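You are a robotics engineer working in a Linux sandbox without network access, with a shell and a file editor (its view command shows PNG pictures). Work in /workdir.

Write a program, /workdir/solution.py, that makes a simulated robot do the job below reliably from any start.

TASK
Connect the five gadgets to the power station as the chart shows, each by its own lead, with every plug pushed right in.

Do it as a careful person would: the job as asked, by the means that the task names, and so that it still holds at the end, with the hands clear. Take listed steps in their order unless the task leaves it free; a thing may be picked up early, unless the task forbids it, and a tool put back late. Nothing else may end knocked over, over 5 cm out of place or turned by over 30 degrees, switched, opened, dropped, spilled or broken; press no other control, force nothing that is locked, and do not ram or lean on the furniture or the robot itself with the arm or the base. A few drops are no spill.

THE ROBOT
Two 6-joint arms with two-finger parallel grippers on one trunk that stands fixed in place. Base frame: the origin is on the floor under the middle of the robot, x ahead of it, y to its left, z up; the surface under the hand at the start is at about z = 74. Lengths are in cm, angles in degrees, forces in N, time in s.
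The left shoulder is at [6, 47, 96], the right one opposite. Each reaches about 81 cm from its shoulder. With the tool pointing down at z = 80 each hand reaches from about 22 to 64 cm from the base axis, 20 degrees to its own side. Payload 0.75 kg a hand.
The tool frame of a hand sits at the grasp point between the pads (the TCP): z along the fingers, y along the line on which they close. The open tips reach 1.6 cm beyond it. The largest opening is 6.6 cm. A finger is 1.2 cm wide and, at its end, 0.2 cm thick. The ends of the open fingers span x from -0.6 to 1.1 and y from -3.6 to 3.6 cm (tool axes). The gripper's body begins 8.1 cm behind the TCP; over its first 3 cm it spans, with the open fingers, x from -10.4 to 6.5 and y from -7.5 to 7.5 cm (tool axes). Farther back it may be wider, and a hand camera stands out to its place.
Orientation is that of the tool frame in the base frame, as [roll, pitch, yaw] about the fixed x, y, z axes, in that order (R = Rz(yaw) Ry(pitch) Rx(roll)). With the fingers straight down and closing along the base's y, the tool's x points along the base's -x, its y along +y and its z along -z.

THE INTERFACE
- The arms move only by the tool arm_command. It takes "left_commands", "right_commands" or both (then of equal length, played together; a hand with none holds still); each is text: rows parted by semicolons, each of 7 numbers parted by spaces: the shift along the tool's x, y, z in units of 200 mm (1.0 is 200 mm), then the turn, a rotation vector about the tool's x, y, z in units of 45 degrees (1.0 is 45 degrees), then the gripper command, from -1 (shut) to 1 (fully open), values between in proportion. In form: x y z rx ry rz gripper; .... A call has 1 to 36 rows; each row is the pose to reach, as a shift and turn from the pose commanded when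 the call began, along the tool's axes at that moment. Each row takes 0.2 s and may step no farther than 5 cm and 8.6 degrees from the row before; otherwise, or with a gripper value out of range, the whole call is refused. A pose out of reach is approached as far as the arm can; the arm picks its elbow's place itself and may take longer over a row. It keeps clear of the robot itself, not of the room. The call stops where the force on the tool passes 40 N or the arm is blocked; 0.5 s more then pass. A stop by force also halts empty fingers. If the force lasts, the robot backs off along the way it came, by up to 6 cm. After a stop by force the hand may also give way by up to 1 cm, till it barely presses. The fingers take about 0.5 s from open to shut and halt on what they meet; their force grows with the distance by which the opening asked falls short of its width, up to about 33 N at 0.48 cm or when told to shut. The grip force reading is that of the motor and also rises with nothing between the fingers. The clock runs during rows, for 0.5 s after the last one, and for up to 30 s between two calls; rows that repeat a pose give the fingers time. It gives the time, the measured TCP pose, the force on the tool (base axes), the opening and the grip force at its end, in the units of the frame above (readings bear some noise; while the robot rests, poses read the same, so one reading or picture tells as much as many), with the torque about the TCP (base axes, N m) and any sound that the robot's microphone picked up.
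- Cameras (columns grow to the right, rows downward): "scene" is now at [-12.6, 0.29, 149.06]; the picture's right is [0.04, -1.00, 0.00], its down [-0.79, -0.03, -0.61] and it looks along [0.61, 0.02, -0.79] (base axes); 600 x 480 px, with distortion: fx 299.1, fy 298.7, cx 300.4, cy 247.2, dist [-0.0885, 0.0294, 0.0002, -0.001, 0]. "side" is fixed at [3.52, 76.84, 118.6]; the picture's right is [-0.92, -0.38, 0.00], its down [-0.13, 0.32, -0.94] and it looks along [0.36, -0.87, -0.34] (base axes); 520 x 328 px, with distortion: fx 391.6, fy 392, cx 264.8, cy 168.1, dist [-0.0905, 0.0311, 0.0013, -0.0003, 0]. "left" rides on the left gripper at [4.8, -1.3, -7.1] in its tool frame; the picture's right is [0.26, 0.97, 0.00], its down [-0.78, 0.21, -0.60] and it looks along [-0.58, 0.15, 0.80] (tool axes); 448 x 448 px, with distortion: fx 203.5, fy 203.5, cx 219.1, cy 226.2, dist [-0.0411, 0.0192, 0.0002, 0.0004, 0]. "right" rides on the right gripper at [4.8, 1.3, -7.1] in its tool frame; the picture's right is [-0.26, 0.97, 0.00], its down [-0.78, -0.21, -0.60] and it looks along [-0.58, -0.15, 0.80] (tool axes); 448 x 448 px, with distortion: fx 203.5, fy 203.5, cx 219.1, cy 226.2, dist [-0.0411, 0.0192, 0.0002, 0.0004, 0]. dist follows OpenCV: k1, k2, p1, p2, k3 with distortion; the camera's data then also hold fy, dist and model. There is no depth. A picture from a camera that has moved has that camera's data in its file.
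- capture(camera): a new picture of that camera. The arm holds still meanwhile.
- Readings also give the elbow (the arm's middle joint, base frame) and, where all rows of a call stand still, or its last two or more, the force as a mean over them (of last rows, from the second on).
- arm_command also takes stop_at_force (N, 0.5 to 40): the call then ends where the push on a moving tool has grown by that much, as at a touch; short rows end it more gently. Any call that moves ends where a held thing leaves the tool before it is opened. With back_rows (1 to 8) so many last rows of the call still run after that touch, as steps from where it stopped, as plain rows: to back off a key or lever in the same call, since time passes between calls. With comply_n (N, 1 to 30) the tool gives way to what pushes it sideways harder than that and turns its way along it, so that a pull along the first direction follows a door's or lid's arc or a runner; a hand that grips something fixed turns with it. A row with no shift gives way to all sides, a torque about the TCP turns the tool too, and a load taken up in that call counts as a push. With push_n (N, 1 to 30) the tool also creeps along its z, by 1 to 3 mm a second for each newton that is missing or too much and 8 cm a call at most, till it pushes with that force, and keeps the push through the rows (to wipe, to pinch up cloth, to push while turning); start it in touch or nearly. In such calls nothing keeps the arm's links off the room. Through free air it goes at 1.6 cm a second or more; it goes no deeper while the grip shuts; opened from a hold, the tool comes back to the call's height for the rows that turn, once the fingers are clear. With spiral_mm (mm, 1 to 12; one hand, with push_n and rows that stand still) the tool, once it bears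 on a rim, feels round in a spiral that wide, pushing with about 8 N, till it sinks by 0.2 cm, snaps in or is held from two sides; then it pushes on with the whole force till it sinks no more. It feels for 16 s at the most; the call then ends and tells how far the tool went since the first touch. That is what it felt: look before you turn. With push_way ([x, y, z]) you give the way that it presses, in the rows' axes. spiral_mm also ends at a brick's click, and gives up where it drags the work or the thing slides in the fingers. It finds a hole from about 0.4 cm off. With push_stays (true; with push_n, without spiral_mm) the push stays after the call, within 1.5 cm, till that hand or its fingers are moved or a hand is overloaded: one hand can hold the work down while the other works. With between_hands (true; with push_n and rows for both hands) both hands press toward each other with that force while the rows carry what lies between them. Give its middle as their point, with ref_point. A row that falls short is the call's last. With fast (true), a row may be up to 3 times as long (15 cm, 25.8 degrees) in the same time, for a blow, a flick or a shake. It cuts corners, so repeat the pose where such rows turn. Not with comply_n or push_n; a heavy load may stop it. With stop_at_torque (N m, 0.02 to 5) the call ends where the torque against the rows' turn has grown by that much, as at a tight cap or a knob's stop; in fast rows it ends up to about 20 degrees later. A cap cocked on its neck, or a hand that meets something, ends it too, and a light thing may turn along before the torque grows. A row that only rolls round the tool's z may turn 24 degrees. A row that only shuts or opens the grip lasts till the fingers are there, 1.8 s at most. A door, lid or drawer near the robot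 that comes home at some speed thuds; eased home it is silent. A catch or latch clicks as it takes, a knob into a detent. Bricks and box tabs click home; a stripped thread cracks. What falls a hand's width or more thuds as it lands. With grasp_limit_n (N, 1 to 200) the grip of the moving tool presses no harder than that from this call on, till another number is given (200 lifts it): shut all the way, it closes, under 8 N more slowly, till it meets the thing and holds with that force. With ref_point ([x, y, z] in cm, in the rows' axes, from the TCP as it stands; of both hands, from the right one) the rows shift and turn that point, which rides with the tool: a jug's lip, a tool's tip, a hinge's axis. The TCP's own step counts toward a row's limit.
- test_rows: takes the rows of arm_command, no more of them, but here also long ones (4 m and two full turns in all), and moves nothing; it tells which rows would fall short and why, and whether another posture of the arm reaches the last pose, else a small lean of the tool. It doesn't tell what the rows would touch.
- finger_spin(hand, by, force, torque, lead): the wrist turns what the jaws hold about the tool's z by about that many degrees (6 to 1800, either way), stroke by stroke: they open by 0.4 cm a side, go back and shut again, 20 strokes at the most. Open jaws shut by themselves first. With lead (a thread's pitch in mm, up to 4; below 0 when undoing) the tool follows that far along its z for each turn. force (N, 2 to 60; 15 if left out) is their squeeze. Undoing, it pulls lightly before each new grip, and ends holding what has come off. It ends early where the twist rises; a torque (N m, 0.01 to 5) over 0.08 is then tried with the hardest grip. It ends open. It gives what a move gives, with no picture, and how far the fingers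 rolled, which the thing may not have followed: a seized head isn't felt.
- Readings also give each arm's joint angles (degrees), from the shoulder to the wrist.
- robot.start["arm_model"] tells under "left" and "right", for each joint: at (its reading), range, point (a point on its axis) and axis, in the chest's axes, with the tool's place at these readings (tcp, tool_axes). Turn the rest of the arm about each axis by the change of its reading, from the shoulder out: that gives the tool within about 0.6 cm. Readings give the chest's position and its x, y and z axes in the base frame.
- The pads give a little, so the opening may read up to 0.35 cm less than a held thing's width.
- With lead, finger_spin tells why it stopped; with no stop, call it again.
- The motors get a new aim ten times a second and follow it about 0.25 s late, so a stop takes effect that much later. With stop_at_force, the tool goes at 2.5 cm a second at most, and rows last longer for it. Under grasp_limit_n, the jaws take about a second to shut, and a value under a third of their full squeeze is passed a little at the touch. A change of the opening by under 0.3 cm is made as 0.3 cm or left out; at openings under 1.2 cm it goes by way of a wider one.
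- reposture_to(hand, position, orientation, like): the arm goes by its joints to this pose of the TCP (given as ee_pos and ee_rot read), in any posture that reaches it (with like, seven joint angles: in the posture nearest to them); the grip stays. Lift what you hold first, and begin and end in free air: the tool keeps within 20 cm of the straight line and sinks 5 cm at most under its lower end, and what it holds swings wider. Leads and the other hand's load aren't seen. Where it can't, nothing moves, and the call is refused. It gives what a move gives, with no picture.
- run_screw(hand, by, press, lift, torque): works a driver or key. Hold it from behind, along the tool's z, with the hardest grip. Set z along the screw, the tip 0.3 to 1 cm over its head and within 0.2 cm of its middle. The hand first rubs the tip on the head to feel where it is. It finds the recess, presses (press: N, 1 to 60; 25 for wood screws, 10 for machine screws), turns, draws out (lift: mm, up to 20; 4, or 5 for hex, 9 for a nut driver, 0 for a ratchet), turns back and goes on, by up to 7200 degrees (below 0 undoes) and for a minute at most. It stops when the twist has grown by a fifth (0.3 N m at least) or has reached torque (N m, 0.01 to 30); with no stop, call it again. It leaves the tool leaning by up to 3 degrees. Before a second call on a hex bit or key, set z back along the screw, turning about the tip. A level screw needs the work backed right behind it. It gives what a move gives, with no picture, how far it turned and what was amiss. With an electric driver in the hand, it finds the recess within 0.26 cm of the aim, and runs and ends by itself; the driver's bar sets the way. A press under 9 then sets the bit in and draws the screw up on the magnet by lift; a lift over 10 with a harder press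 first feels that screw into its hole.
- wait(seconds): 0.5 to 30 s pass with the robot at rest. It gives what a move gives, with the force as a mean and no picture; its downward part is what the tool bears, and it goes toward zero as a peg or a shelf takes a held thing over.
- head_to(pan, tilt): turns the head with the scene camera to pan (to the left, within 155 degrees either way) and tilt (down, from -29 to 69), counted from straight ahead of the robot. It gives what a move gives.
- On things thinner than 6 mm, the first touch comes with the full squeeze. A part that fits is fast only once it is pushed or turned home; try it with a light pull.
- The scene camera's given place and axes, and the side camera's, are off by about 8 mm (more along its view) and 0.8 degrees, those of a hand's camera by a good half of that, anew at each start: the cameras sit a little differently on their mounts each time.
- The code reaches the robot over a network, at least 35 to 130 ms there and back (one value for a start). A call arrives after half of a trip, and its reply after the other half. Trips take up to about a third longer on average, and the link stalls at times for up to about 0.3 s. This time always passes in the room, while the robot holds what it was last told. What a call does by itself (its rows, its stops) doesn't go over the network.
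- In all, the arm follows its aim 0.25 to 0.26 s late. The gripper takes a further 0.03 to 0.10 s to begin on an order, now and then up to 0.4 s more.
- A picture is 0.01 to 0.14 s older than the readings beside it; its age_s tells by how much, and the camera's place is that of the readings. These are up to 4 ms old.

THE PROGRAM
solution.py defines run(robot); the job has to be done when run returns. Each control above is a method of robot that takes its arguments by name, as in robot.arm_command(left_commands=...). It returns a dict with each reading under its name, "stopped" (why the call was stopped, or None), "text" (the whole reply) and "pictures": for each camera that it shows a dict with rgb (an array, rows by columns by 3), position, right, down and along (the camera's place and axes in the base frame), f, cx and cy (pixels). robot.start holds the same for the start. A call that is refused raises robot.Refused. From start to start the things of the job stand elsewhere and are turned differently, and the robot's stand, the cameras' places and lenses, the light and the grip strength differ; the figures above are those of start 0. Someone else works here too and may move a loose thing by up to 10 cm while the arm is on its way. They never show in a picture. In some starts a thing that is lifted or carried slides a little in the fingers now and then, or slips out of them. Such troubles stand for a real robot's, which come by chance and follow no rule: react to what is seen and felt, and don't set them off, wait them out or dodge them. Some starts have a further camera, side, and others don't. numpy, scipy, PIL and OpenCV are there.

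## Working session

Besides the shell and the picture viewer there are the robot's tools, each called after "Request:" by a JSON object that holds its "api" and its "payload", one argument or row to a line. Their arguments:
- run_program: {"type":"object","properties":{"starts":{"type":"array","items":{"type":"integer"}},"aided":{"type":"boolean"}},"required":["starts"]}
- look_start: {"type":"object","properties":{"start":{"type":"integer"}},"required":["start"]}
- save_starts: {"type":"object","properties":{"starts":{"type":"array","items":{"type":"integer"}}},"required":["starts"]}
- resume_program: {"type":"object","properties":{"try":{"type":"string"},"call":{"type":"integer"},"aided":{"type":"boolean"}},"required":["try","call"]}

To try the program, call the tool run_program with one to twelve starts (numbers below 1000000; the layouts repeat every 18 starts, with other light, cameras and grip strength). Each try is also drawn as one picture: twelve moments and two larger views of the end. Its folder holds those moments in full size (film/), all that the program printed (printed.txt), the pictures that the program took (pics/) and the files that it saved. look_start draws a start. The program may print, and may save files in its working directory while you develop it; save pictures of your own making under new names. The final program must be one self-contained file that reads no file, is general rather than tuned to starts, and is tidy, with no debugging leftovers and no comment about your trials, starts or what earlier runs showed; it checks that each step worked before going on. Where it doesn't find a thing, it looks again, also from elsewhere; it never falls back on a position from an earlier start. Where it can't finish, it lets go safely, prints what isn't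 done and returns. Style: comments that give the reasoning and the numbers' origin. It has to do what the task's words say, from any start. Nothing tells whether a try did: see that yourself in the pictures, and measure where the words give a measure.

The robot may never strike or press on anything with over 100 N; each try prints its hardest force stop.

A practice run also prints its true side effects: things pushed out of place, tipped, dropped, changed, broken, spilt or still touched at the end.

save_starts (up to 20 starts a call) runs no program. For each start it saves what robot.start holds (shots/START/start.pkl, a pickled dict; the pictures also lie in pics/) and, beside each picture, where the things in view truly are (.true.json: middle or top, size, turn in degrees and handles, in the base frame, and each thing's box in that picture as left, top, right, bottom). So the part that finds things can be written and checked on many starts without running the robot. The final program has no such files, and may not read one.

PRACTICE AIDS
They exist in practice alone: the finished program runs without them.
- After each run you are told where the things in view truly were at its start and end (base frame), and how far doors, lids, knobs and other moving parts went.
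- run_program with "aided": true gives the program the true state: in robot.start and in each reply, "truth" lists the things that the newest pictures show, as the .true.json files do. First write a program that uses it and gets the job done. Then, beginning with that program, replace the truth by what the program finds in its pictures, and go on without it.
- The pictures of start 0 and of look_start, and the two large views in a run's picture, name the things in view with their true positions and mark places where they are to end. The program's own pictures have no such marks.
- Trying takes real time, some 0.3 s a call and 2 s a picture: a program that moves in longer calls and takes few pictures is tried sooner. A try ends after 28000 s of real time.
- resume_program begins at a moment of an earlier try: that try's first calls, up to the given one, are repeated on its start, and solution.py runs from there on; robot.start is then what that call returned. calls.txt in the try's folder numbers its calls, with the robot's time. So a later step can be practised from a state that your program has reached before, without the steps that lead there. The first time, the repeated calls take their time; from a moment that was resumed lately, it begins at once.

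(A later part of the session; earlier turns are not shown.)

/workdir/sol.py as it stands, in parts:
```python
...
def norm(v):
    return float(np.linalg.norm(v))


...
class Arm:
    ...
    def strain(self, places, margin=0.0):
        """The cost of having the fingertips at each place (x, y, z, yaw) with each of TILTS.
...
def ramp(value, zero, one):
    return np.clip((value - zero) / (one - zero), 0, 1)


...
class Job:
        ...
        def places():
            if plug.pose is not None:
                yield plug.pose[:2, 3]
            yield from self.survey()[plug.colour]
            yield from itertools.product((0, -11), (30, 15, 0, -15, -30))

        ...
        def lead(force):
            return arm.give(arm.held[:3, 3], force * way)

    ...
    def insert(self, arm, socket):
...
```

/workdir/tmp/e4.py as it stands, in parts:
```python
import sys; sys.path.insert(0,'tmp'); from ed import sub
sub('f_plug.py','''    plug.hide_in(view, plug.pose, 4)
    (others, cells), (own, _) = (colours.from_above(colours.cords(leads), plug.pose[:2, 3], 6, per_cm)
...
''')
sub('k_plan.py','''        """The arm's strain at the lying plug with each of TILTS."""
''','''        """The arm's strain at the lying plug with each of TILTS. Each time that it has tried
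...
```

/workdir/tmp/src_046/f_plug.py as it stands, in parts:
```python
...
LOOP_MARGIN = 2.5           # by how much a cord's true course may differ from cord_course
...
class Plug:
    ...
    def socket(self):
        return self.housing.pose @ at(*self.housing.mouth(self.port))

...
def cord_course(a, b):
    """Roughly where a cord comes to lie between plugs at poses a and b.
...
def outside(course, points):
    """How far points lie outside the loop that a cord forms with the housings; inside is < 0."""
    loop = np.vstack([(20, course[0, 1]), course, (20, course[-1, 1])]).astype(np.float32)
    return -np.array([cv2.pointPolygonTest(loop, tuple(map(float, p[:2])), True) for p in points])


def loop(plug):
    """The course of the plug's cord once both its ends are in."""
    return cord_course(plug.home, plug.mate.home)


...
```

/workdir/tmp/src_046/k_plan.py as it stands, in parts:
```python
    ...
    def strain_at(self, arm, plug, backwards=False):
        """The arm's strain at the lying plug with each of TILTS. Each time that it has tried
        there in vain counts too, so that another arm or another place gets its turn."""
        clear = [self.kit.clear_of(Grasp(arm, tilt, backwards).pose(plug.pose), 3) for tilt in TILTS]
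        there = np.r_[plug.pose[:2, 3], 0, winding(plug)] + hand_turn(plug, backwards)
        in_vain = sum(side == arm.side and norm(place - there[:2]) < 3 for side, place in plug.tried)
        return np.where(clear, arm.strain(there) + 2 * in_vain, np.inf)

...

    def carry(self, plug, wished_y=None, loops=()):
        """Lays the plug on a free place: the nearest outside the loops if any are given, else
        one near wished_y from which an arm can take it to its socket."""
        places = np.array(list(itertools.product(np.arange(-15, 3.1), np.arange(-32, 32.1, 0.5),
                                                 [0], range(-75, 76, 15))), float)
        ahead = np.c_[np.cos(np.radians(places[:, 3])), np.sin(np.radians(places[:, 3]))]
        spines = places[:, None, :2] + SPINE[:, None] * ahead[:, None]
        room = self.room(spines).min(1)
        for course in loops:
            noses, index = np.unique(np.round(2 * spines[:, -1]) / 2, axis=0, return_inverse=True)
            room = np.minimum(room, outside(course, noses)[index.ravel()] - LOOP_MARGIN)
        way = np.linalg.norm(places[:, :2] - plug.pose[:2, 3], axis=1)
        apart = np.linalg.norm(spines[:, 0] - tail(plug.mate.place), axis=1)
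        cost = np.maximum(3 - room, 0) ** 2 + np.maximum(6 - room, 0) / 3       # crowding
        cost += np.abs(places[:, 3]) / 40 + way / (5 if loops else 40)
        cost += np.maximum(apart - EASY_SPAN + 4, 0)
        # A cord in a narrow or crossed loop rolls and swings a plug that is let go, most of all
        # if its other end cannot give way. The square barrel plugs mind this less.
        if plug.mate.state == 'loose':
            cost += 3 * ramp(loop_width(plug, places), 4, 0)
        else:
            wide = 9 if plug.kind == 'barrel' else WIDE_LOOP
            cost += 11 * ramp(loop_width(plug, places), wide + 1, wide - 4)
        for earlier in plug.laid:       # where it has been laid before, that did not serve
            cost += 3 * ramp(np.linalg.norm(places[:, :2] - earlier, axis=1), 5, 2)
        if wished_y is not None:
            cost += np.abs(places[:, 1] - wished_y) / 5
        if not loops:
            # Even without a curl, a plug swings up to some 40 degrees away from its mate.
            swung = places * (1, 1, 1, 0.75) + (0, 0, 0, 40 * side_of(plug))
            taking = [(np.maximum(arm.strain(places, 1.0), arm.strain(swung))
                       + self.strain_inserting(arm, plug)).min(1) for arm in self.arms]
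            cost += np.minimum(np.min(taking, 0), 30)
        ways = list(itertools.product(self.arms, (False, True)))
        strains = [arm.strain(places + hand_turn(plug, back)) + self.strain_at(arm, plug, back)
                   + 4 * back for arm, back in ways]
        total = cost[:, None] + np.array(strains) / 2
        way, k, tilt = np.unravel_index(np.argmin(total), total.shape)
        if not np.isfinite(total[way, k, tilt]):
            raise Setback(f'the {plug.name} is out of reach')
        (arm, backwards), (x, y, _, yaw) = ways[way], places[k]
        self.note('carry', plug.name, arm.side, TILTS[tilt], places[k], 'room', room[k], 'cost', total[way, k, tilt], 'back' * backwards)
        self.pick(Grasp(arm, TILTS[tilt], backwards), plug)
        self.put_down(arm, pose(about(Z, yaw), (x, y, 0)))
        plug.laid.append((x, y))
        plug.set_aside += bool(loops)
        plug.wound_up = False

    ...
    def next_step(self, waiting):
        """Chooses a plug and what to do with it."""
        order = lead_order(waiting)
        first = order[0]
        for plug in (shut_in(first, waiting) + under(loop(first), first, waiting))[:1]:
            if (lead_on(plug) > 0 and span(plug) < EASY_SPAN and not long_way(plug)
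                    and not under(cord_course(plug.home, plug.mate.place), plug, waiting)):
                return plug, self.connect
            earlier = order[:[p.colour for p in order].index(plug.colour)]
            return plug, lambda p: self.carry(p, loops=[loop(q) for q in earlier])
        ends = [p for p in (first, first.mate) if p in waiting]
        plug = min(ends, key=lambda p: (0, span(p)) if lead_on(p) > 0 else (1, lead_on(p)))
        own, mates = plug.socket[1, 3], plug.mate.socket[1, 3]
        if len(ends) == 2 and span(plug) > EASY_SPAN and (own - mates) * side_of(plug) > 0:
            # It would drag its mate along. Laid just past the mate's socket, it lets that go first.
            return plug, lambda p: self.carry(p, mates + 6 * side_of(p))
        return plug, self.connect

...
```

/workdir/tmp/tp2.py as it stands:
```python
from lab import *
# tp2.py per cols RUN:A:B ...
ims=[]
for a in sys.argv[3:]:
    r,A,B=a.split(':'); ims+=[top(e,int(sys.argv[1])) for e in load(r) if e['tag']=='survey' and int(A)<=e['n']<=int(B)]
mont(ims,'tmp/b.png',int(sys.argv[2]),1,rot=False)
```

View /workdir/tmp/b.png

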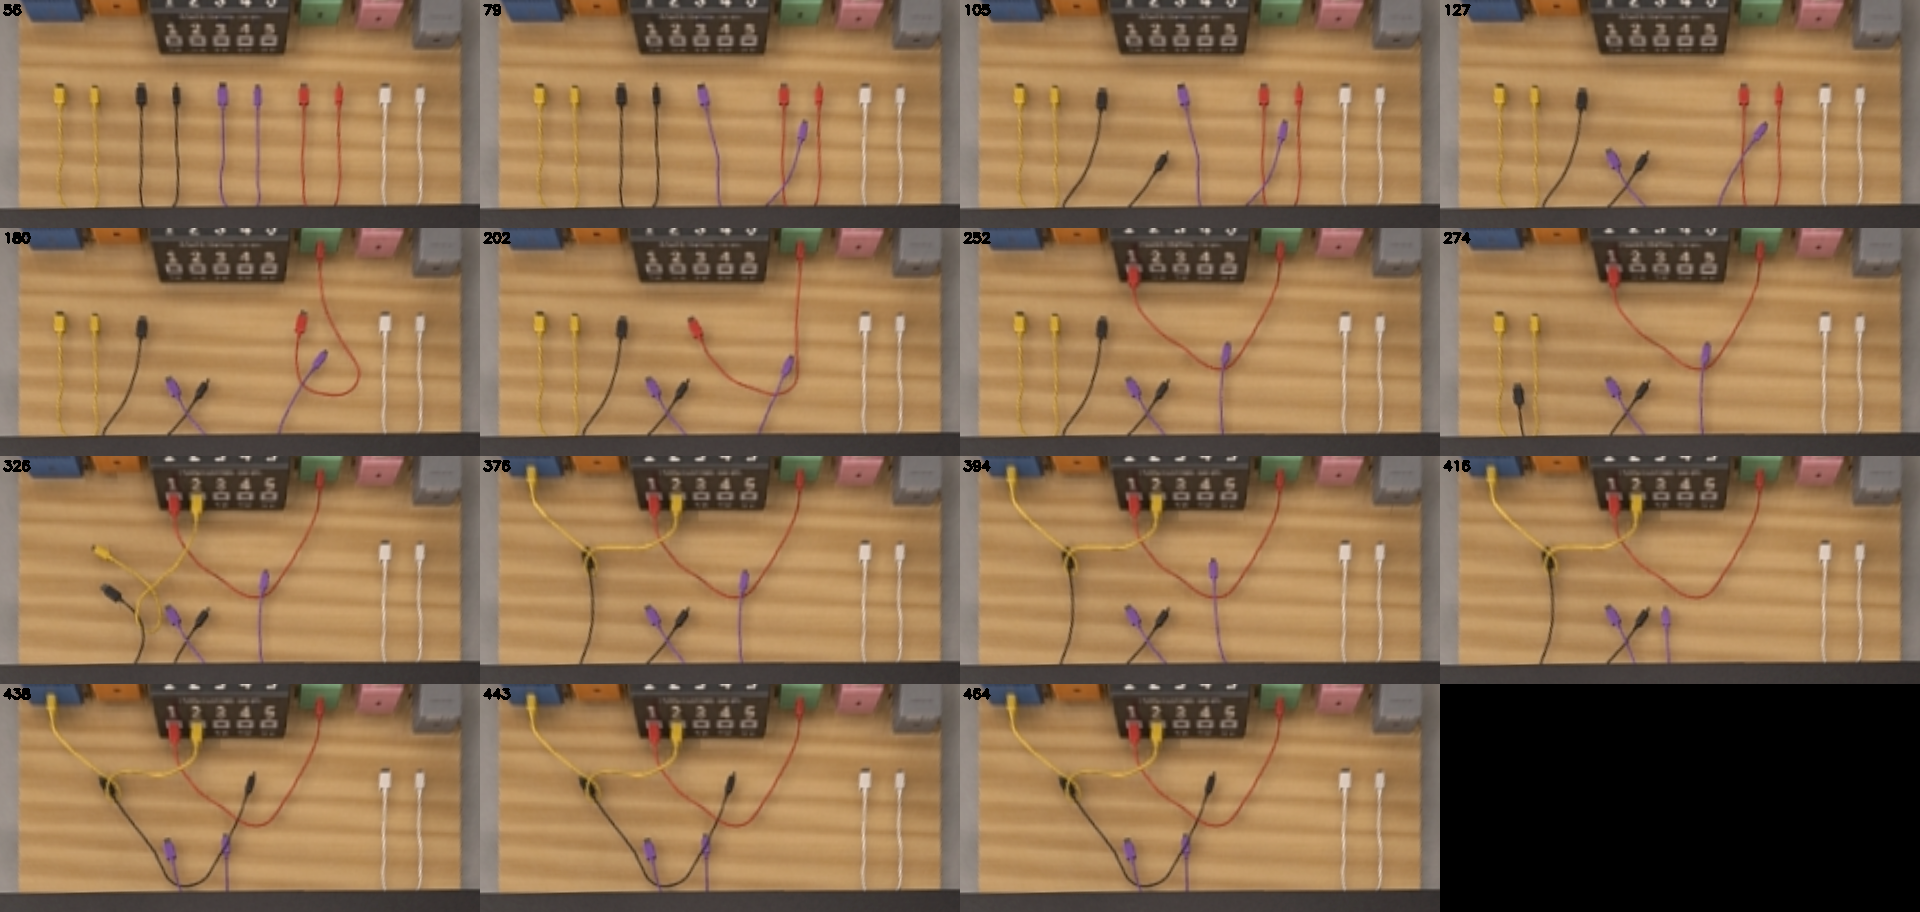

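```bash
cd /workdir; for r in 9002 9011 9007 9008 9003 9013 9015 9012 9005 9001 9006 9016; do echo "== $r"; grep -E "\] carry" runs/046_start$r/log.txt | head -12 | sed -E 's/^\[[0-9]+\] carry //; s/ plug//; s/ +/ /g; s/0\. //; s/ room.*cost/ c/' | awk '{printf "%s; ", $0} END {print ""}'; done; ./py tmp/tp2.py 6 4 046_start9011:56:800
```

```text
== 9002
purple small right 15 [ -6. -13.5 0. ] c 3.97 ; black small left 15 [-4. 13.5 0. ] c 3.68 ; purple wide right 15 [-9. 9. 0.] c 4.41 ; red wide right 15 [8.5 0. 0. ] c 1.12 ; purple small right 15 [-9. 3. 0.] c 3.24 ; purple small right 15 [-8. 4.5 15. ] c 4.56 ; black small right 16 [ 1. -2.5 0. ] c 1.43 ; white wide right 14 [-1-27. 0. 0.] c 5.92 ; purple small right 15 [ 3. -5.5 0. ] c 2.83 ; purple small right 15 [ -7. -20.5 0. ] c 2.84 ; white small right 15 [-11. -3. -75.] c 7.84 ; 
== 9011
black small left 15 [-4. 13.5 0. ] c 3.33 ; purple small right 15 [ -8. -19.5 0. ] c 5.01 ; purple wide right 15 [-18.5 0. 0. ] c 4.1 ; red wide right 15 [-1. 8.5 0. ] c 1.13 ; black small right 15 [ 2. -3. 0.] c 1.5 ; white wide right 15 [-1-27. 0. 0.] c 5.69 ; white small right 15 [-11. -1.5 -75. ] c 7.87 ; 
== 9007
purple small right 15 [ -4. -13.5 0. ] c 3.77 ; black small left 15 [-17.5 0. 0. ] c 4.06 ; purple wide left 15 [-111. 0. -30.] c 5.13 ; red wide right 15 [-3. 0.5 15. ] c 0.66 ; black wide left 15 [-11. 27. 0.] c 4.97 ; purple small left 15 [-12.5 0. 0. ] c 2.98 ; purple small left 15 [-12.5 0. 0. ] c 3.27 ; black small left 15 [ -3. 0. 15.] c 2.27 ; yellow small left 8 [ -9. -9.5 -15. ] c 3.3 ; yellow small right 15 [-11. -2.5 -75. ] c 6.72 ; white wide right 15 [-1-27. 0. 0.] c 5.38 ; purple small right 15 [ -1. -24.5 -15. ] c 3.42 back; 
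== 9008
purple small right 15 [ -5. -13.5 0. ] c 3.86 ; black small left 15 [-11. 7. 0.] c 4.01 ; purple wide left 15 [-110.5 0. -15. ] c 4.79 ; red wide right 15 [-1. 3.5 0. ] c 0.8 ; black wide left 15 [-11. 27. 0.] c 4.94 ; purple small left 15 [-11. 2. 0.] c 3.25 ; purple small right 15 [-12.5 0. 0. ] c 3.52 ; black small left 15 [ -2. 0. 0.] c 1.82 ; black wide left 15 [-6. 29. 15.] c 3.5 ; black wide left 15 [ -7. 32. -45.] c 6.38 ; white wide right 15 [-1-7.5 0. 0. ] c 5.17 ; white small right 15 [ -4. -31.5 -45. ] c 3.83 ; 
== 9003
purple small right 15 [-12. -6.5 0. ] c 3.73 ; black small left 15 [-7. 13.5 0. ] c 3.92 ; purple wide left 15 [-6. -2.5 0. ] c 1.79 ; red wide right 15 [-7. -0.5 15. ] c 2.66 ; black small left 22 [ -4. -10.5 -30. ] c 4.45 ; white wide right 15 [-14. -20.5 0. ] c 4.45 ; white small right 15 [-12. -26.5 0. ] c 3.24 ; white wide right 15 [-11. 3. 0.] c 2.81 ; white small right 15 [-1-9. 0. -60.] c 3.21 ; 
== 9013
purple small right 15 [-12. -6.5 0. ] c 3.81 ; purple wide left 15 [-6. -2.5 0. ] c 2.06 ; red wide right 15 [-7. -1. 15.] c 2.08 ; black small left 15 [-13. -10. -15.] c 3.53 ; white wide right 15 [-14. -20.5 0. ] c 4.17 ; white small right 15 [-12. -27. 0.] c 3.17 ; white wide right 15 [-12. 2.5 0. ] c 2.5 ; white small right 15 [-1-9. 0. -75.] c 3.57 ; 
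== 9015
purple small right 15 [-12. -7. 0.] c 3.64 ; black small left 15 [-3. 13.5 0. ] c 3.32 ; red wide right 16 [-2. 10. 0.] c 2.96 ; black small right 27 [3. 1.5 0. ] c 4.37 ; black wide left 15 [-13. 16. 30.] c 1.98 ; white wide right 15 [-14. -20.5 0. ] c 4.3 ; white small right 15 [-11. -27.5 0. ] c 3.08 ; white small right 15 [-14. 4.5 -75. ] c 2.93 ; 
== 9012
black small left 15 [-3. 13.5 0. ] c 3.6 ; purple small right 15 [-13. -7. 0.] c 4.17 ; red wide right 15 [-6. 11. 0.] c 5.28 ; black small right 30 [ -5. -12. 0.] c 4.51 ; black wide left 15 [-11. 15.5 30. ] c 1.77 ; yellow wide left 15 [-12. 15.5 60. ] c 4.48 ; yellow wide left 15 [-14. 20.5 75. ] c 7.01 ; white wide right 15 [-15. -19.5 0. ] c 4.02 ; white small right 15 [-14. -27. 0.] c 3.28 ; white small right 15 [-14. 4. -75.] c 3.42 ; 
== 9005
purple small right 15 [-12. -6.5 0. ] c 3.69 ; black small left 15 [-4. 13.5 0. ] c 3.78 ; red wide right 32 [-3. 10.5 0. ] c 5.5 ; black small left 15 [-15. 8.5 15. ] c 4.43 ; black small right 15 [ -4. -12.5 0. ] c 3.31 ; white wide right 15 [-15. -19.5 0. ] c 3.95 ; white small right 15 [-13. -27. 0.] c 3.17 ; white small right 15 [-15. 4. -75.] c 3.23 ; 
== 9001
black small left 15 [-11. 7. 0.] c 3.63 ; purple small left 16 [-13. -6.5 0. ] c 4.33 ; red wide right 15 [-8. -1. 15.] c 1.84 ; black small left 15 [ -6. -8.5 -30. ] c 3.64 ; white wide right 15 [-14. -20.5 0. ] c 4.15 ; white small right 15 [-12. -27. 0.] c 3.14 ; white wide right 15 [-13. -1. 0.] c 2.26 ; white small right 15 [ -9. -9.5 -45. ] c 3.08 ; 
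== 9006
purple small left 15 [-12. -6.5 0. ] c 3.78 ; black small left 15 [-4. 13.5 0. ] c 3.38 ; red wide right 15 [-7. -0.5 15. ] c 2.28 ; black small left 16 [ -5. -9.5 -30. ] c 3.88 ; white wide right 15 [-14. -20.5 0. ] c 4.03 ; white small right 15 [-1-28. 0. 0.] c 3.09 ; white wide right 15 [-12. 1.5 0. ] c 2.43 ; white small right 15 [ -9. -10. -60.] c 3.38 ; 
== 9016
purple small right 15 [-12. -6.5 0. ] c 3.7 ; black small left 15 [-3. 13.5 0. ] c 4.06 ; purple wide left 15 [-7. -2. 0.] c 0.94 ; red wide right 15 [-9. 1. 15.] c 3.21 ; black small left 15 [-14. -7. -30.] c 3.61 ; white wide right 15 [-14. -20.5 0. ] c 4.09 ; white small right 15 [-11. -27.5 0. ] c 3.11 ; white small right 6 [-14. 3.5 -75. ] c 3.62 ; 
```

View /workdir/tmp/b.png

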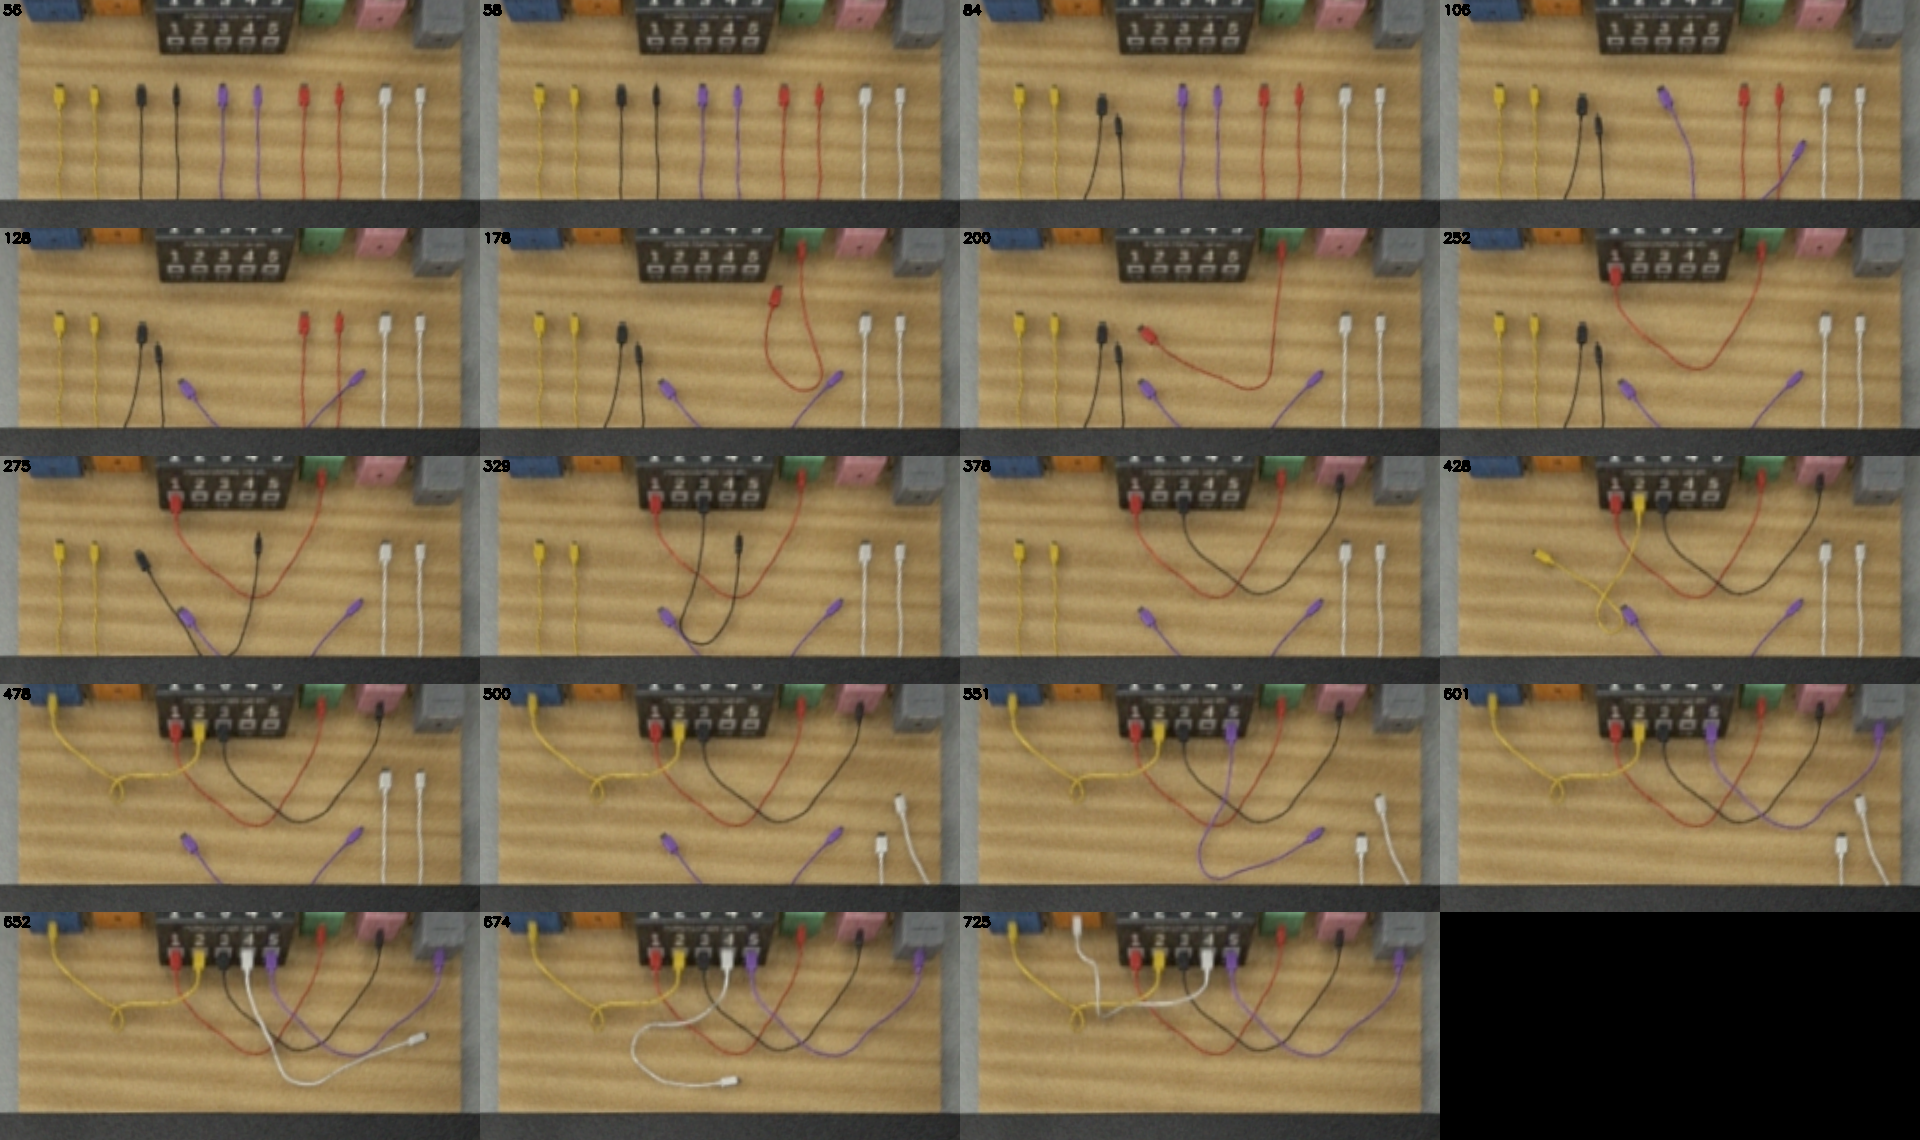

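```bash
cd /workdir; ./py tmp/tp2.py 6 4 046_start9008:870:1500; awk -F'[][]' '$2>=1000 && $2<=1480' runs/046_start9008/log.txt | grep -E "carry|direct|Setback|heard|drag|grip|cords|low|STOP|reach" | cut -c1-150 | head -90
```

```text
[1001] cords white small plug 2.0
[1004] low 48 51 [ 0.08  0.08  0.06 -0.62 -1.09  0.04]
[1010] grip 0.23 -0.04 -0.04 1.27 1.2
[1021] direct white small plug left 15 0.0
[1030] cords white small plug -0.49
[1030] drag white small plug -2 [-2.68  2.25  0.  ]
[1033] low 9 49 [-0.03  0.06 -0.02  0.98 -0.72  0.54]
[1033] Setback the white small plug no longer lies as it did
[1039] direct white small plug left 15 2.0
[1048] cords white small plug -0.5
[1048] drag white small plug -2 [-2.68  2.25  0.  ]
[1051] low 9 49 [-0.03  0.12 -0.02  0.42 -0.45 -0.4 ]
[1051] Setback the white small plug no longer lies as it did
[1057] direct white small plug left 15 4.0
[1066] cords white small plug -0.5
[1066] drag white small plug -2 [-2.68  2.25  0.  ]
[1069] low 7 50 [ 0.    0.13 -0.01 -0.05 -0.02  0.02]
[1069] Setback the white small plug no longer lies as it did
[1075] carry white small plug right 15 [-10. -10.   0. -45.] room 2.71 cost 5.93 back
[1078] cords white small plug 0.02
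[1081] low 21 49 [ 0.04  0.01  0.    0.09 -0.31 -0.13]
[1087] grip 0.14 -0.14 -0.14 1.27 1.2
[1098] direct white small plug left 27 2.07
[1108] Setback the white small plug no longer lies as it did
[1113] carry white small plug right 15 [-12.   -0.5   0.  -75. ] room 2.98 cost 8.03 
[1115] cords white small plug 1.77
[1118] low 36 43 [-0.03 -0.04  0.01  0.48  0.74 -0.18]
[1124] grip 0.1 0.03 0.03 0.74 0.74
[1135] carry white small plug right 15 [ -9. -15.   0. -60.] room 2.38 cost 7.48 
[1137] cords white small plug -0.57
[1140] low 34 50 [ 0.03 -0.02  0.04  0.42  0.7   0.42]
[1145] right hand out of reach, approached as far as the arm can: row 1 (row 1: the arm would meet the robot's body; short by 0.4 cm and 0.0 degrees)
[1146] grip 0.08 0.12 0.15 1.27 1.18
[1157] carry white small plug right 15 [-11.   -5.5   0.  -75. ] room 3.55 cost 6.71 
[1159] cords white small plug -0.58
[1162] low 36 43 [ 0.06 -0.04  0.01 -0.13  0.54  0.34]
[1169] grip 0.28 -0.1 -0.1 0.84 0.72
[1180] direct white small plug left 15 6.83
[1190] cords white small plug 1.68
[1193] low 32 41 [-0.08 -0.   -0.01 -0.97  1.61  0.39]
[1199] grip 0.28 0.28 0.28 0.74 0.74
[1201] Setback the white small plug lay on edge
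[1206] carry white small plug right 3 [-11.  -10.5   0.  -45. ] room 2.91 cost 10.43 
[1208] cords white small plug 1.59
[1211] low 36 45 [ 0.04  0.01  0.02  0.06 -0.14  0.26]
[1217] grip 0.19 -0.04 -0.08 0.77 0.77
[1228] carry white small plug right 10 [-11. -18.   0. -75.] room 4.65 cost 10.54 
[1230] cords white small plug 2.0
[1233] low 36 43 [0.04 0.01 0.01 1.52 0.37 0.19]
[1239] grip 0.2 -0.19 -0.19 0.84 0.74
[1250] carry white small plug right 6 [-12.   -0.5   0.  -75. ] room 2.98 cost 11.9 
[1252] cords white small plug 2.0
[1255] low 33 45 [ 0.01  0.01  0.03  0.64 -1.04  0.06]
[1261] grip 0.2 0.13 0.13 0.74 0.74
[1272] direct white small plug left 15 6.68
[1281] cords white small plug 2.0
[1284] low 34 43 [ 0.1  -0.01  0.03 -0.49  0.16  0.35]
[1291] grip 0.21 -0.05 -0.05 0.84 0.72
[1297] Setback the white small plug lay on edge
[1303] direct white small plug left 15 8.49
[1312] cords white small plug 1.14
[1315] low 35 42 [ 0.04 -0.    0.02 -1.31  0.15 -0.3 ]
[1322] grip 0.25 0.06 0.06 0.77 0.77
[1323] left hand out of reach, approached as far as the arm can: row 1 (row 1: the arm can't take that pose from this posture; short by 0.0 cm and 3.0
[1324] Setback the white small plug lay on edge
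[1329] carry white small plug right 14 [-11.  -10.5   0.  -75. ] room 3.45 cost 13.74 
[1332] cords white small plug 0.92
[1335] low 35 43 [-0.05 -0.01  0.01  1.04  0.02  0.24]
[1342] grip 0.23 0.09 0.07 0.77 0.77
[1353] direct white small plug left 23 3.23
[1363] cords white small plug 2.0
[1366] low 30 40 [ 0.04 -0.02  0.01 -1.68  1.16  0.19]
[1368] left hand out of reach, approached as far as the arm can: row 1 (row 1: the arm would meet the robot's body; short by 0.9 cm and 1.0 degrees)
[1369] left hand out of reach, approached as far as the arm can: row 1 (row 1: the arm would meet the robot's body; short by 1.3 cm and 1.0 degrees)
[1370] left hand out of reach, approached as far as the arm can: row 1 (row 1: the arm would meet the robot's body; short by 1.4 cm and 1.0 degrees)
[1371] left hand out of reach, approached as far as the arm can: row 1 (row 1: the arm would meet the robot's body; short by 1.4 cm and 1.0 degrees)
[1372] Setback the fingers missed the white small plug
[1379] direct white small plug left 23 5.15
[1389] cords white small plug 2.0
[1392] low 34 42 [ 0.01  0.02  0.02 -1.11 -0.04  0.92]
[1393] left hand out of reach, approached as far as the arm can: row 1 (row 1: the arm would meet the robot's body; short by 0.7 cm and 1.0 degrees)
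[1394] left hand out of reach, approached as far as the arm can: row 1 (row 1: the arm would meet the robot's body; short by 1.1 cm and 1.0 degrees)
[1395] left hand out of reach, approached as far as the arm can: row 1 (row 1: the arm would meet the robot's body; short by 1.5 cm and 1.0 degrees)
[1396] left hand out of reach, approached as far as the arm can: row 1 (row 1: the arm would meet the robot's body; short by 1.5 cm and 1.0 degrees)
[1397] left hand out of reach, approached as far as the arm can: row 1 (row 1: the arm would meet the robot's body; short by 1.6 cm and 1.0 degrees)
[1398] Setback the fingers missed the white small plug
[1405] direct white small plug left 23 7.29
[1415] cords white small plug 2.0
[1418] low 31 41 [ 0.1   0.06  0.02 -1.77  0.61  0.06]
[1420] left hand out of reach, approached as far as the arm can: row 1 (row 1: the arm would meet the robot's body; short by 1.1 cm and 0.0 degrees)
```

View /workdir/tmp/b.png

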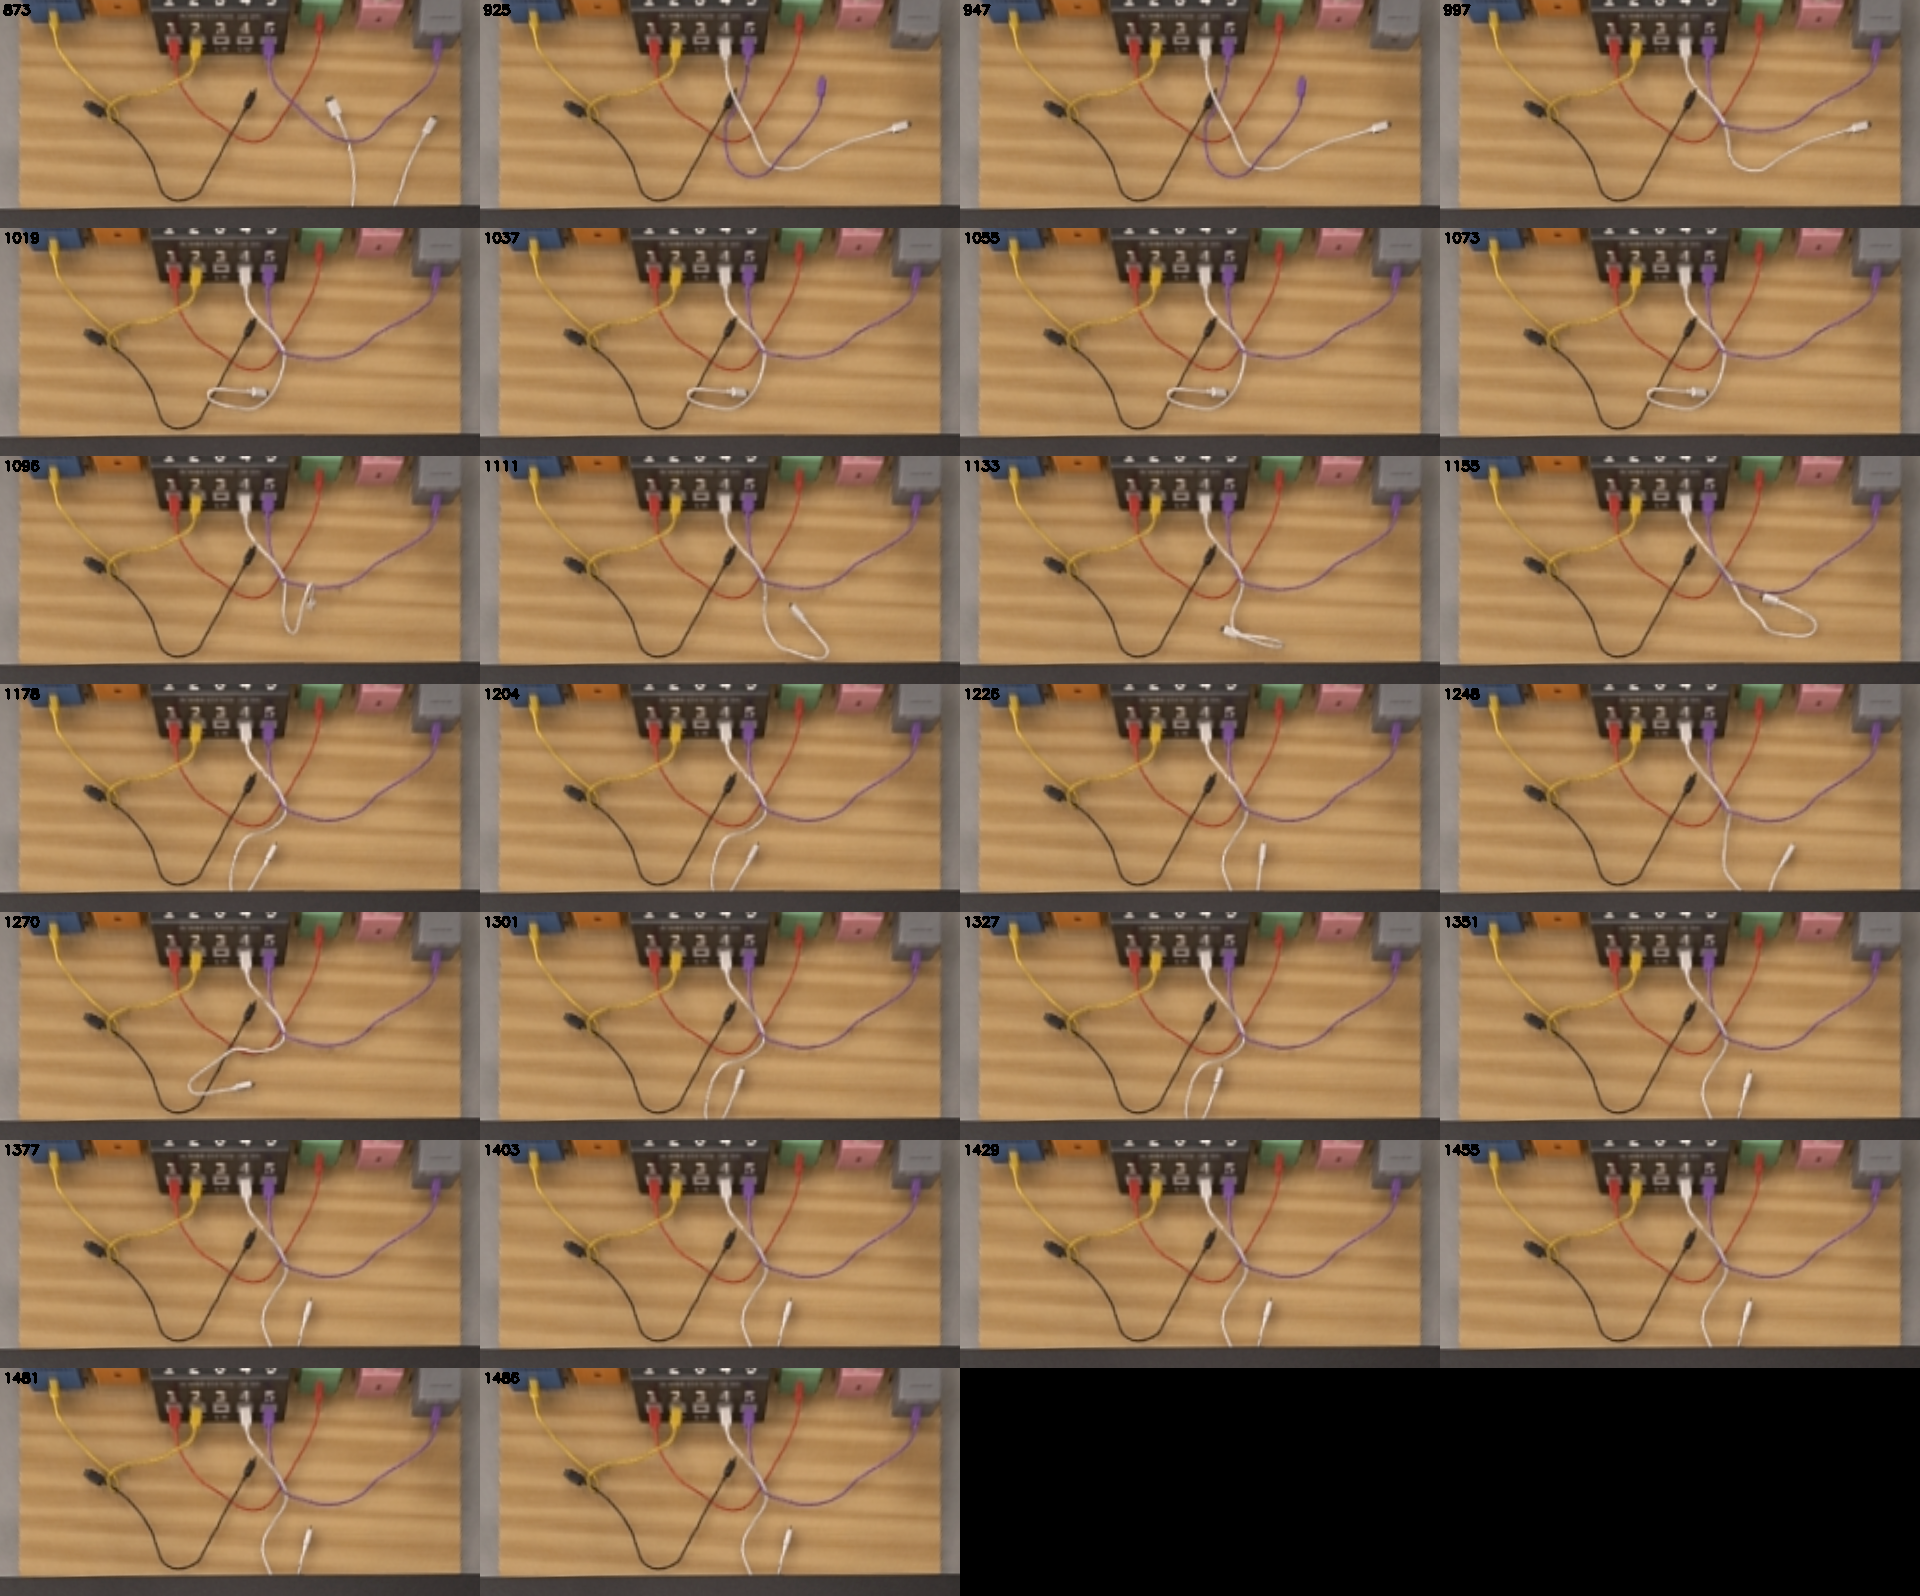

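```bash
cd /workdir; cat > tmp/e8.py <<'EOF'
import sys; sys.path.insert(0,'tmp'); from ed import sub
sub('k_plan.py','arm.strain(there) + 2 * in_vain,','arm.strain(there) + 2 * in_vain ** 2,')
sub('k_plan.py','''    def carry(self, plug, wished_y=None, loops=()):
        """Lays the plug on a free place: the nearest outside the loops if any are given, else
        one near wished_y from which an arm can take it to its socket."""''','''    def carry(self, plug, wished_y=None, earlier=()):
        """Lays the plug on a free place: the nearest out of the way of the earlier leads if any
        are given, else one near wished_y from which an arm can take it to its socket."""''')
sub('k_plan.py','''        for course in loops:
            noses, index = np.unique(np.round(2 * spines[:, -1]) / 2, axis=0, return_inverse=True)
            room = np.minimum(room, outside(course, noses)[index.ravel()] - LOOP_MARGIN)
''','''        for lead in earlier:
            # Between the strands of a cord that is yet to be drawn in, it would be swept along.
            room = np.minimum(room, outside(cord_course(lead.place, lead.mate.place), places))
            room = np.minimum(room, outside(loop(lead), spines[:, -1]) - LOOP_MARGIN)
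''')
sub('k_plan.py','way / (5 if loops else 40)','way / (5 if earlier else 40)')
sub('k_plan.py','''        for earlier in plug.laid:       # where it has been laid before, that did not serve
            cost += 3 * ramp(np.linalg.norm(places[:, :2] - earlier, axis=1), 5, 2)''','''        for before in plug.laid:        # where it has been laid before, that did not serve
            cost += 3 * ramp(np.linalg.norm(places[:, :2] - before, axis=1), 5, 2)''')
sub('k_plan.py','        if not loops:\n','        if not earlier:\n')
sub('k_plan.py','plug.set_aside += bool(loops)','plug.set_aside += bool(earlier)')
sub('k_plan.py','self.carry(p, loops=[loop(q) for q in earlier])','self.carry(p, earlier=earlier)')
sub('f_plug.py','''    return -np.array([cv2.pointPolygonTest(loop, tuple(map(float, p[:2])), True) for p in points])''','''    cells, index = np.unique(np.round(4 * np.array(points)[:, :2]) / 4, axis=0, return_inverse=True)
    inside = np.array([cv2.pointPolygonTest(loop, tuple(map(float, p)), True) for p in cells])
    return -inside[index.ravel()]''')
EOF
python3 tmp/e8.py; python3 build.py; time ./py tmp/simplan.py $(seq 0 17)
```

```text
0 [38. -2.] bsL15>-3,14,0 psR15>-8,-20,0 pwL15>-10,8,0 rsR15 rwR15>-2,4,0 rwL15 bsL15>1,-0,0 bwL15 bsR15 ywL15 ysL15 wwR15>-8,-32,0 wsR15>-10,-28,0 pwR15 psR15 wwR15 wsR11>-11,-3,-75 wsL15
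1 [44.  4.] bsL15>-11,8,0 psL15>-15,-6,0 pwL37 rsR23 rwR15>-10,1,15 rwL15 bsL15>-15,-2,0 bwL15 bsR15 ywL15 ysL15 wwR15>-15,-21,0 wsR15>-7,-32,0 psR15 wwR15>-14,-4,0 wwL24 wsR15>-14,-5,-45 wsL15
2 [38. -7.] bsL15>-3,14,0 psR15>-8,-20,0 pwR15>-10,8,0 rsR15 rwR15>-2,8,0 rwL15 bsL26>3,-0,-30 bwL15>-2,12,30 bwR15 bsR15 ywL18 ysL15 wwR15>-8,-32,0 wsR15>-10,-28,0 pwR15 psR15 wwR15 wsR11>-11,-3,-75 wsL15
3 [43.  3.] bsL15>-11,8,0 psL15>-14,-6,0 pwL15>-2,-4,-15 pwR25 rsR15 rwR15>-7,2,15 rwL15 bsL15>-13,-0,0 bwL15 bsR15 ywL15 ysL15 wwR15>-14,-22,0 wsR15>-7,-32,0 psR15 wwR15>-12,-4,0 wwL23 wsR15>-13,-4,-60 wsL15
4 [43. -2.] bsL15>-11,8,0 psR15>-14,-6,0 pwR19 rsR15 rwR15>-4,4,0 rwL15 bsL15>-12,-1,0 bwL27 bsR15 ywL15 ysL15 wwR15>-14,-22,0 wsR15>-7,-32,0 psR15 wwR19 wsR15>-13,-3,-60 wsL15
5 [44. -6.] bsL15>-11,8,0 psR15>-14,-6,0 pwR15 rsR15 rwR15>-13,4,0 rwL18 bsL15>-14,1,0 bwL15>-11,8,0 bwR26 bsR15 ywL30 ysL15 wwR15>-14,-22,0 wsR15>-7,-32,0 psR15 wwR15 wsR15>-14,-3,-60 wsL15
6 [43.  3.] bsL15>-11,8,0 psL15>-14,-6,0 pwL37 rsR16 rwR15>-7,2,15 rwL15 bsL15>-13,-2,0 bwL15 bsR15 ywL15 ysL15 wwR15>-14,-22,0 wsR15>-7,-32,0 psR15 wwR15>-12,-4,0 wwL23 wsR15>-13,-4,-60 wsL15
7 [38.  4.] bsL15>-3,14,0 psR15>-9,-20,0 pwL15>-10,8,0 rsR15 rwR15>-3,0,15 rwL15 bsL15>-8,-9,0 bwL15 bsR15 ywL15 ysL15 wwR0>-13,-22,0 wsR15>-7,-32,0 pwR20 psR15 wwR0>-10,-4,0 wwL15 wsR15>-11,-5,-75 wsL15
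8 [39. -1.] bsL15>-3,14,0 psR15>-9,-20,0 pwL15>-10,8,0 rsR15 rwR15>-2,4,0 rwL15 bsL15>0,-2,0 bwL15 bsR15 ywL15 ysL15 wwR1>-13,-22,0 wsR15>-7,-32,0 pwR15 psR15 wwR1>-9,-26,0 wwR15 wsR15>-11,-5,-75 wsL15
9 [39. -6.] bsL15>-11,8,0 psR15>-9,-20,0 pwR6>-13,4,0 rsR15 rwR15>-1,8,0 rwL15 bsR15>3,-0,0 bwL15>-7,10,0 bwR15 bsR15 ywL18 ysL15 wwR6>-13,-22,0 wsR15>-7,-32,0 pwL6>-9,10,0 pwR15 psR15 wwR6>-9,-26,0 wwR15 wsR15>-11,-5,-75
10 [39. -0.] bsL15>-3,14,0 psR15>-9,-20,0 pwL15>-10,8,0 rsR15 rwR15>-3,4,0 rwL15 bsL15>0,-2,0 bwL15 bsR15 ywL15 ysL15 wwR1>-13,-22,0 wsR15>-7,-32,0 pwR15 psR15 wwR1>-9,-26,0 wwR17 wsR15>-11,-5,-75 wsL15
11 [38. -7.] bsL15>-3,14,0 psR15>-8,-20,0 pwR15>-10,8,0 rsR15 rwR15>-2,8,0 rwL15 bsL26>3,-0,-30 bwL15>-2,12,30 bwR15 bsR15 ywL18 ysL15 wwR15>-8,-32,0 wsR15>-10,-28,0 pwR15 psR15 wwR15 wsR11>-11,-3,-75 wsL15
12 [44. -7.] bsL15>-11,8,0 psR15>-14,-6,0 pwR15 rsR15 rwR16>-5,11,0 rwL23 bsR15>-14,1,0 bwL15>-11,8,0 bwR20 bsR15 ywL37 ysL15 wwR15>-14,-22,0 wsR15>-7,-32,0 psR15 wwR15 wsR15>-14,-1,-60 wsL16
13 [43.  3.] bsL15>-11,8,0 psL15>-14,-6,0 pwL15>-2,-4,-15 pwR25 rsR15 rwR15>-7,2,15 rwL15 bsL15>-13,-0,0 bwL15 bsR15 ywL15 ysL15 wwR15>-14,-22,0 wsR15>-7,-32,0 psR15 wwR15>-12,-4,0 wwL23 wsR15>-13,-4,-60 wsL15
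14 [39. -2.] bsL15>-10,8,0 psR15>-9,-20,0 pwL8>-13,4,0 rsR15 rwR15>0,4,0 rwL15 bsL15>0,-0,0 bwL18 bsR15 ywL15 ysL15 wwR4>-13,-22,0 wsR15>-7,-32,0 pwR4>3,-4,0 pwR15 psR15 wwR4>-9,-26,0 wwR15 wsR15>-11,-5,-75 wsL15
15 [43. -7.] bsL15>-11,8,0 psR15>-14,-6,0 pwR15 rsR15 rwR15>-4,10,0 rwL19 bsR15>-12,-1,0 bwL15>-12,6,0 bwR18 bsR15 ywL32 ysL15 wwR15>-14,-22,0 wsR15>-7,-32,0 psR15 wwR15 wsR15>-13,-2,-60 wsL15
16 [43. -0.] bsL15>-11,8,0 psR15>-14,-6,0 pwR26 rsR15 rwR15>-12,1,15 rwL15 bsL15>-13,0,0 bwL24 bsR15 ywL15 ysL15 wwR15>-14,-22,0 wsR15>-7,-32,0 psR15 wwR25 wsR15>-13,-3,-60 wsL15
17 [43. -2.] bsL15>-11,8,0 psR15>-14,-6,0 pwR19 rsR15 rwR15>-4,4,0 rwL15 bsL15>-12,-1,0 bwL27 bsR15 ywL15 ysL15 wwR15>-14,-22,0 wsR15>-7,-32,0 psR15 wwR19 wsR15>-13,-3,-60 wsL15
real	1m37.185s
user	1m28.177s
sys	0m5.405s
```

```bash
cd /workdir; ./py tmp/tp2.py 6 4 046_start9013:56:800;  awk -F'[][]' '$2>=540 && $2<=610' runs/046_start9013/log.txt | grep -E "carry|direct|Setback|heard|drag|grip|cords|low|STOP|reach|moved" | cut -c1-150 | head -90
```

```text
[549] direct purple small plug right 15 0.0
[558] cords purple small plug 1.54
[561] low 33 57 [-0.05  0.06  0.09 -1.77 -1.92  1.62]
[570] low 44 57 [ 0.24  0.02  0.05  0.21 -1.32 -0.51]
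[574] regrip purple small plug 1.58 1.27 0.54
[576] grip 0.18 -0.04 -0.05 1.58 1.2
[599] heard: snap
[606] housing moved night light [ 10.43 -22.36] 1.45
[608] carry white wide plug right 15 [-12.    2.5   0.    0. ] room 4.93 cost 2.5 
[610] cords white wide plug 2.0
```

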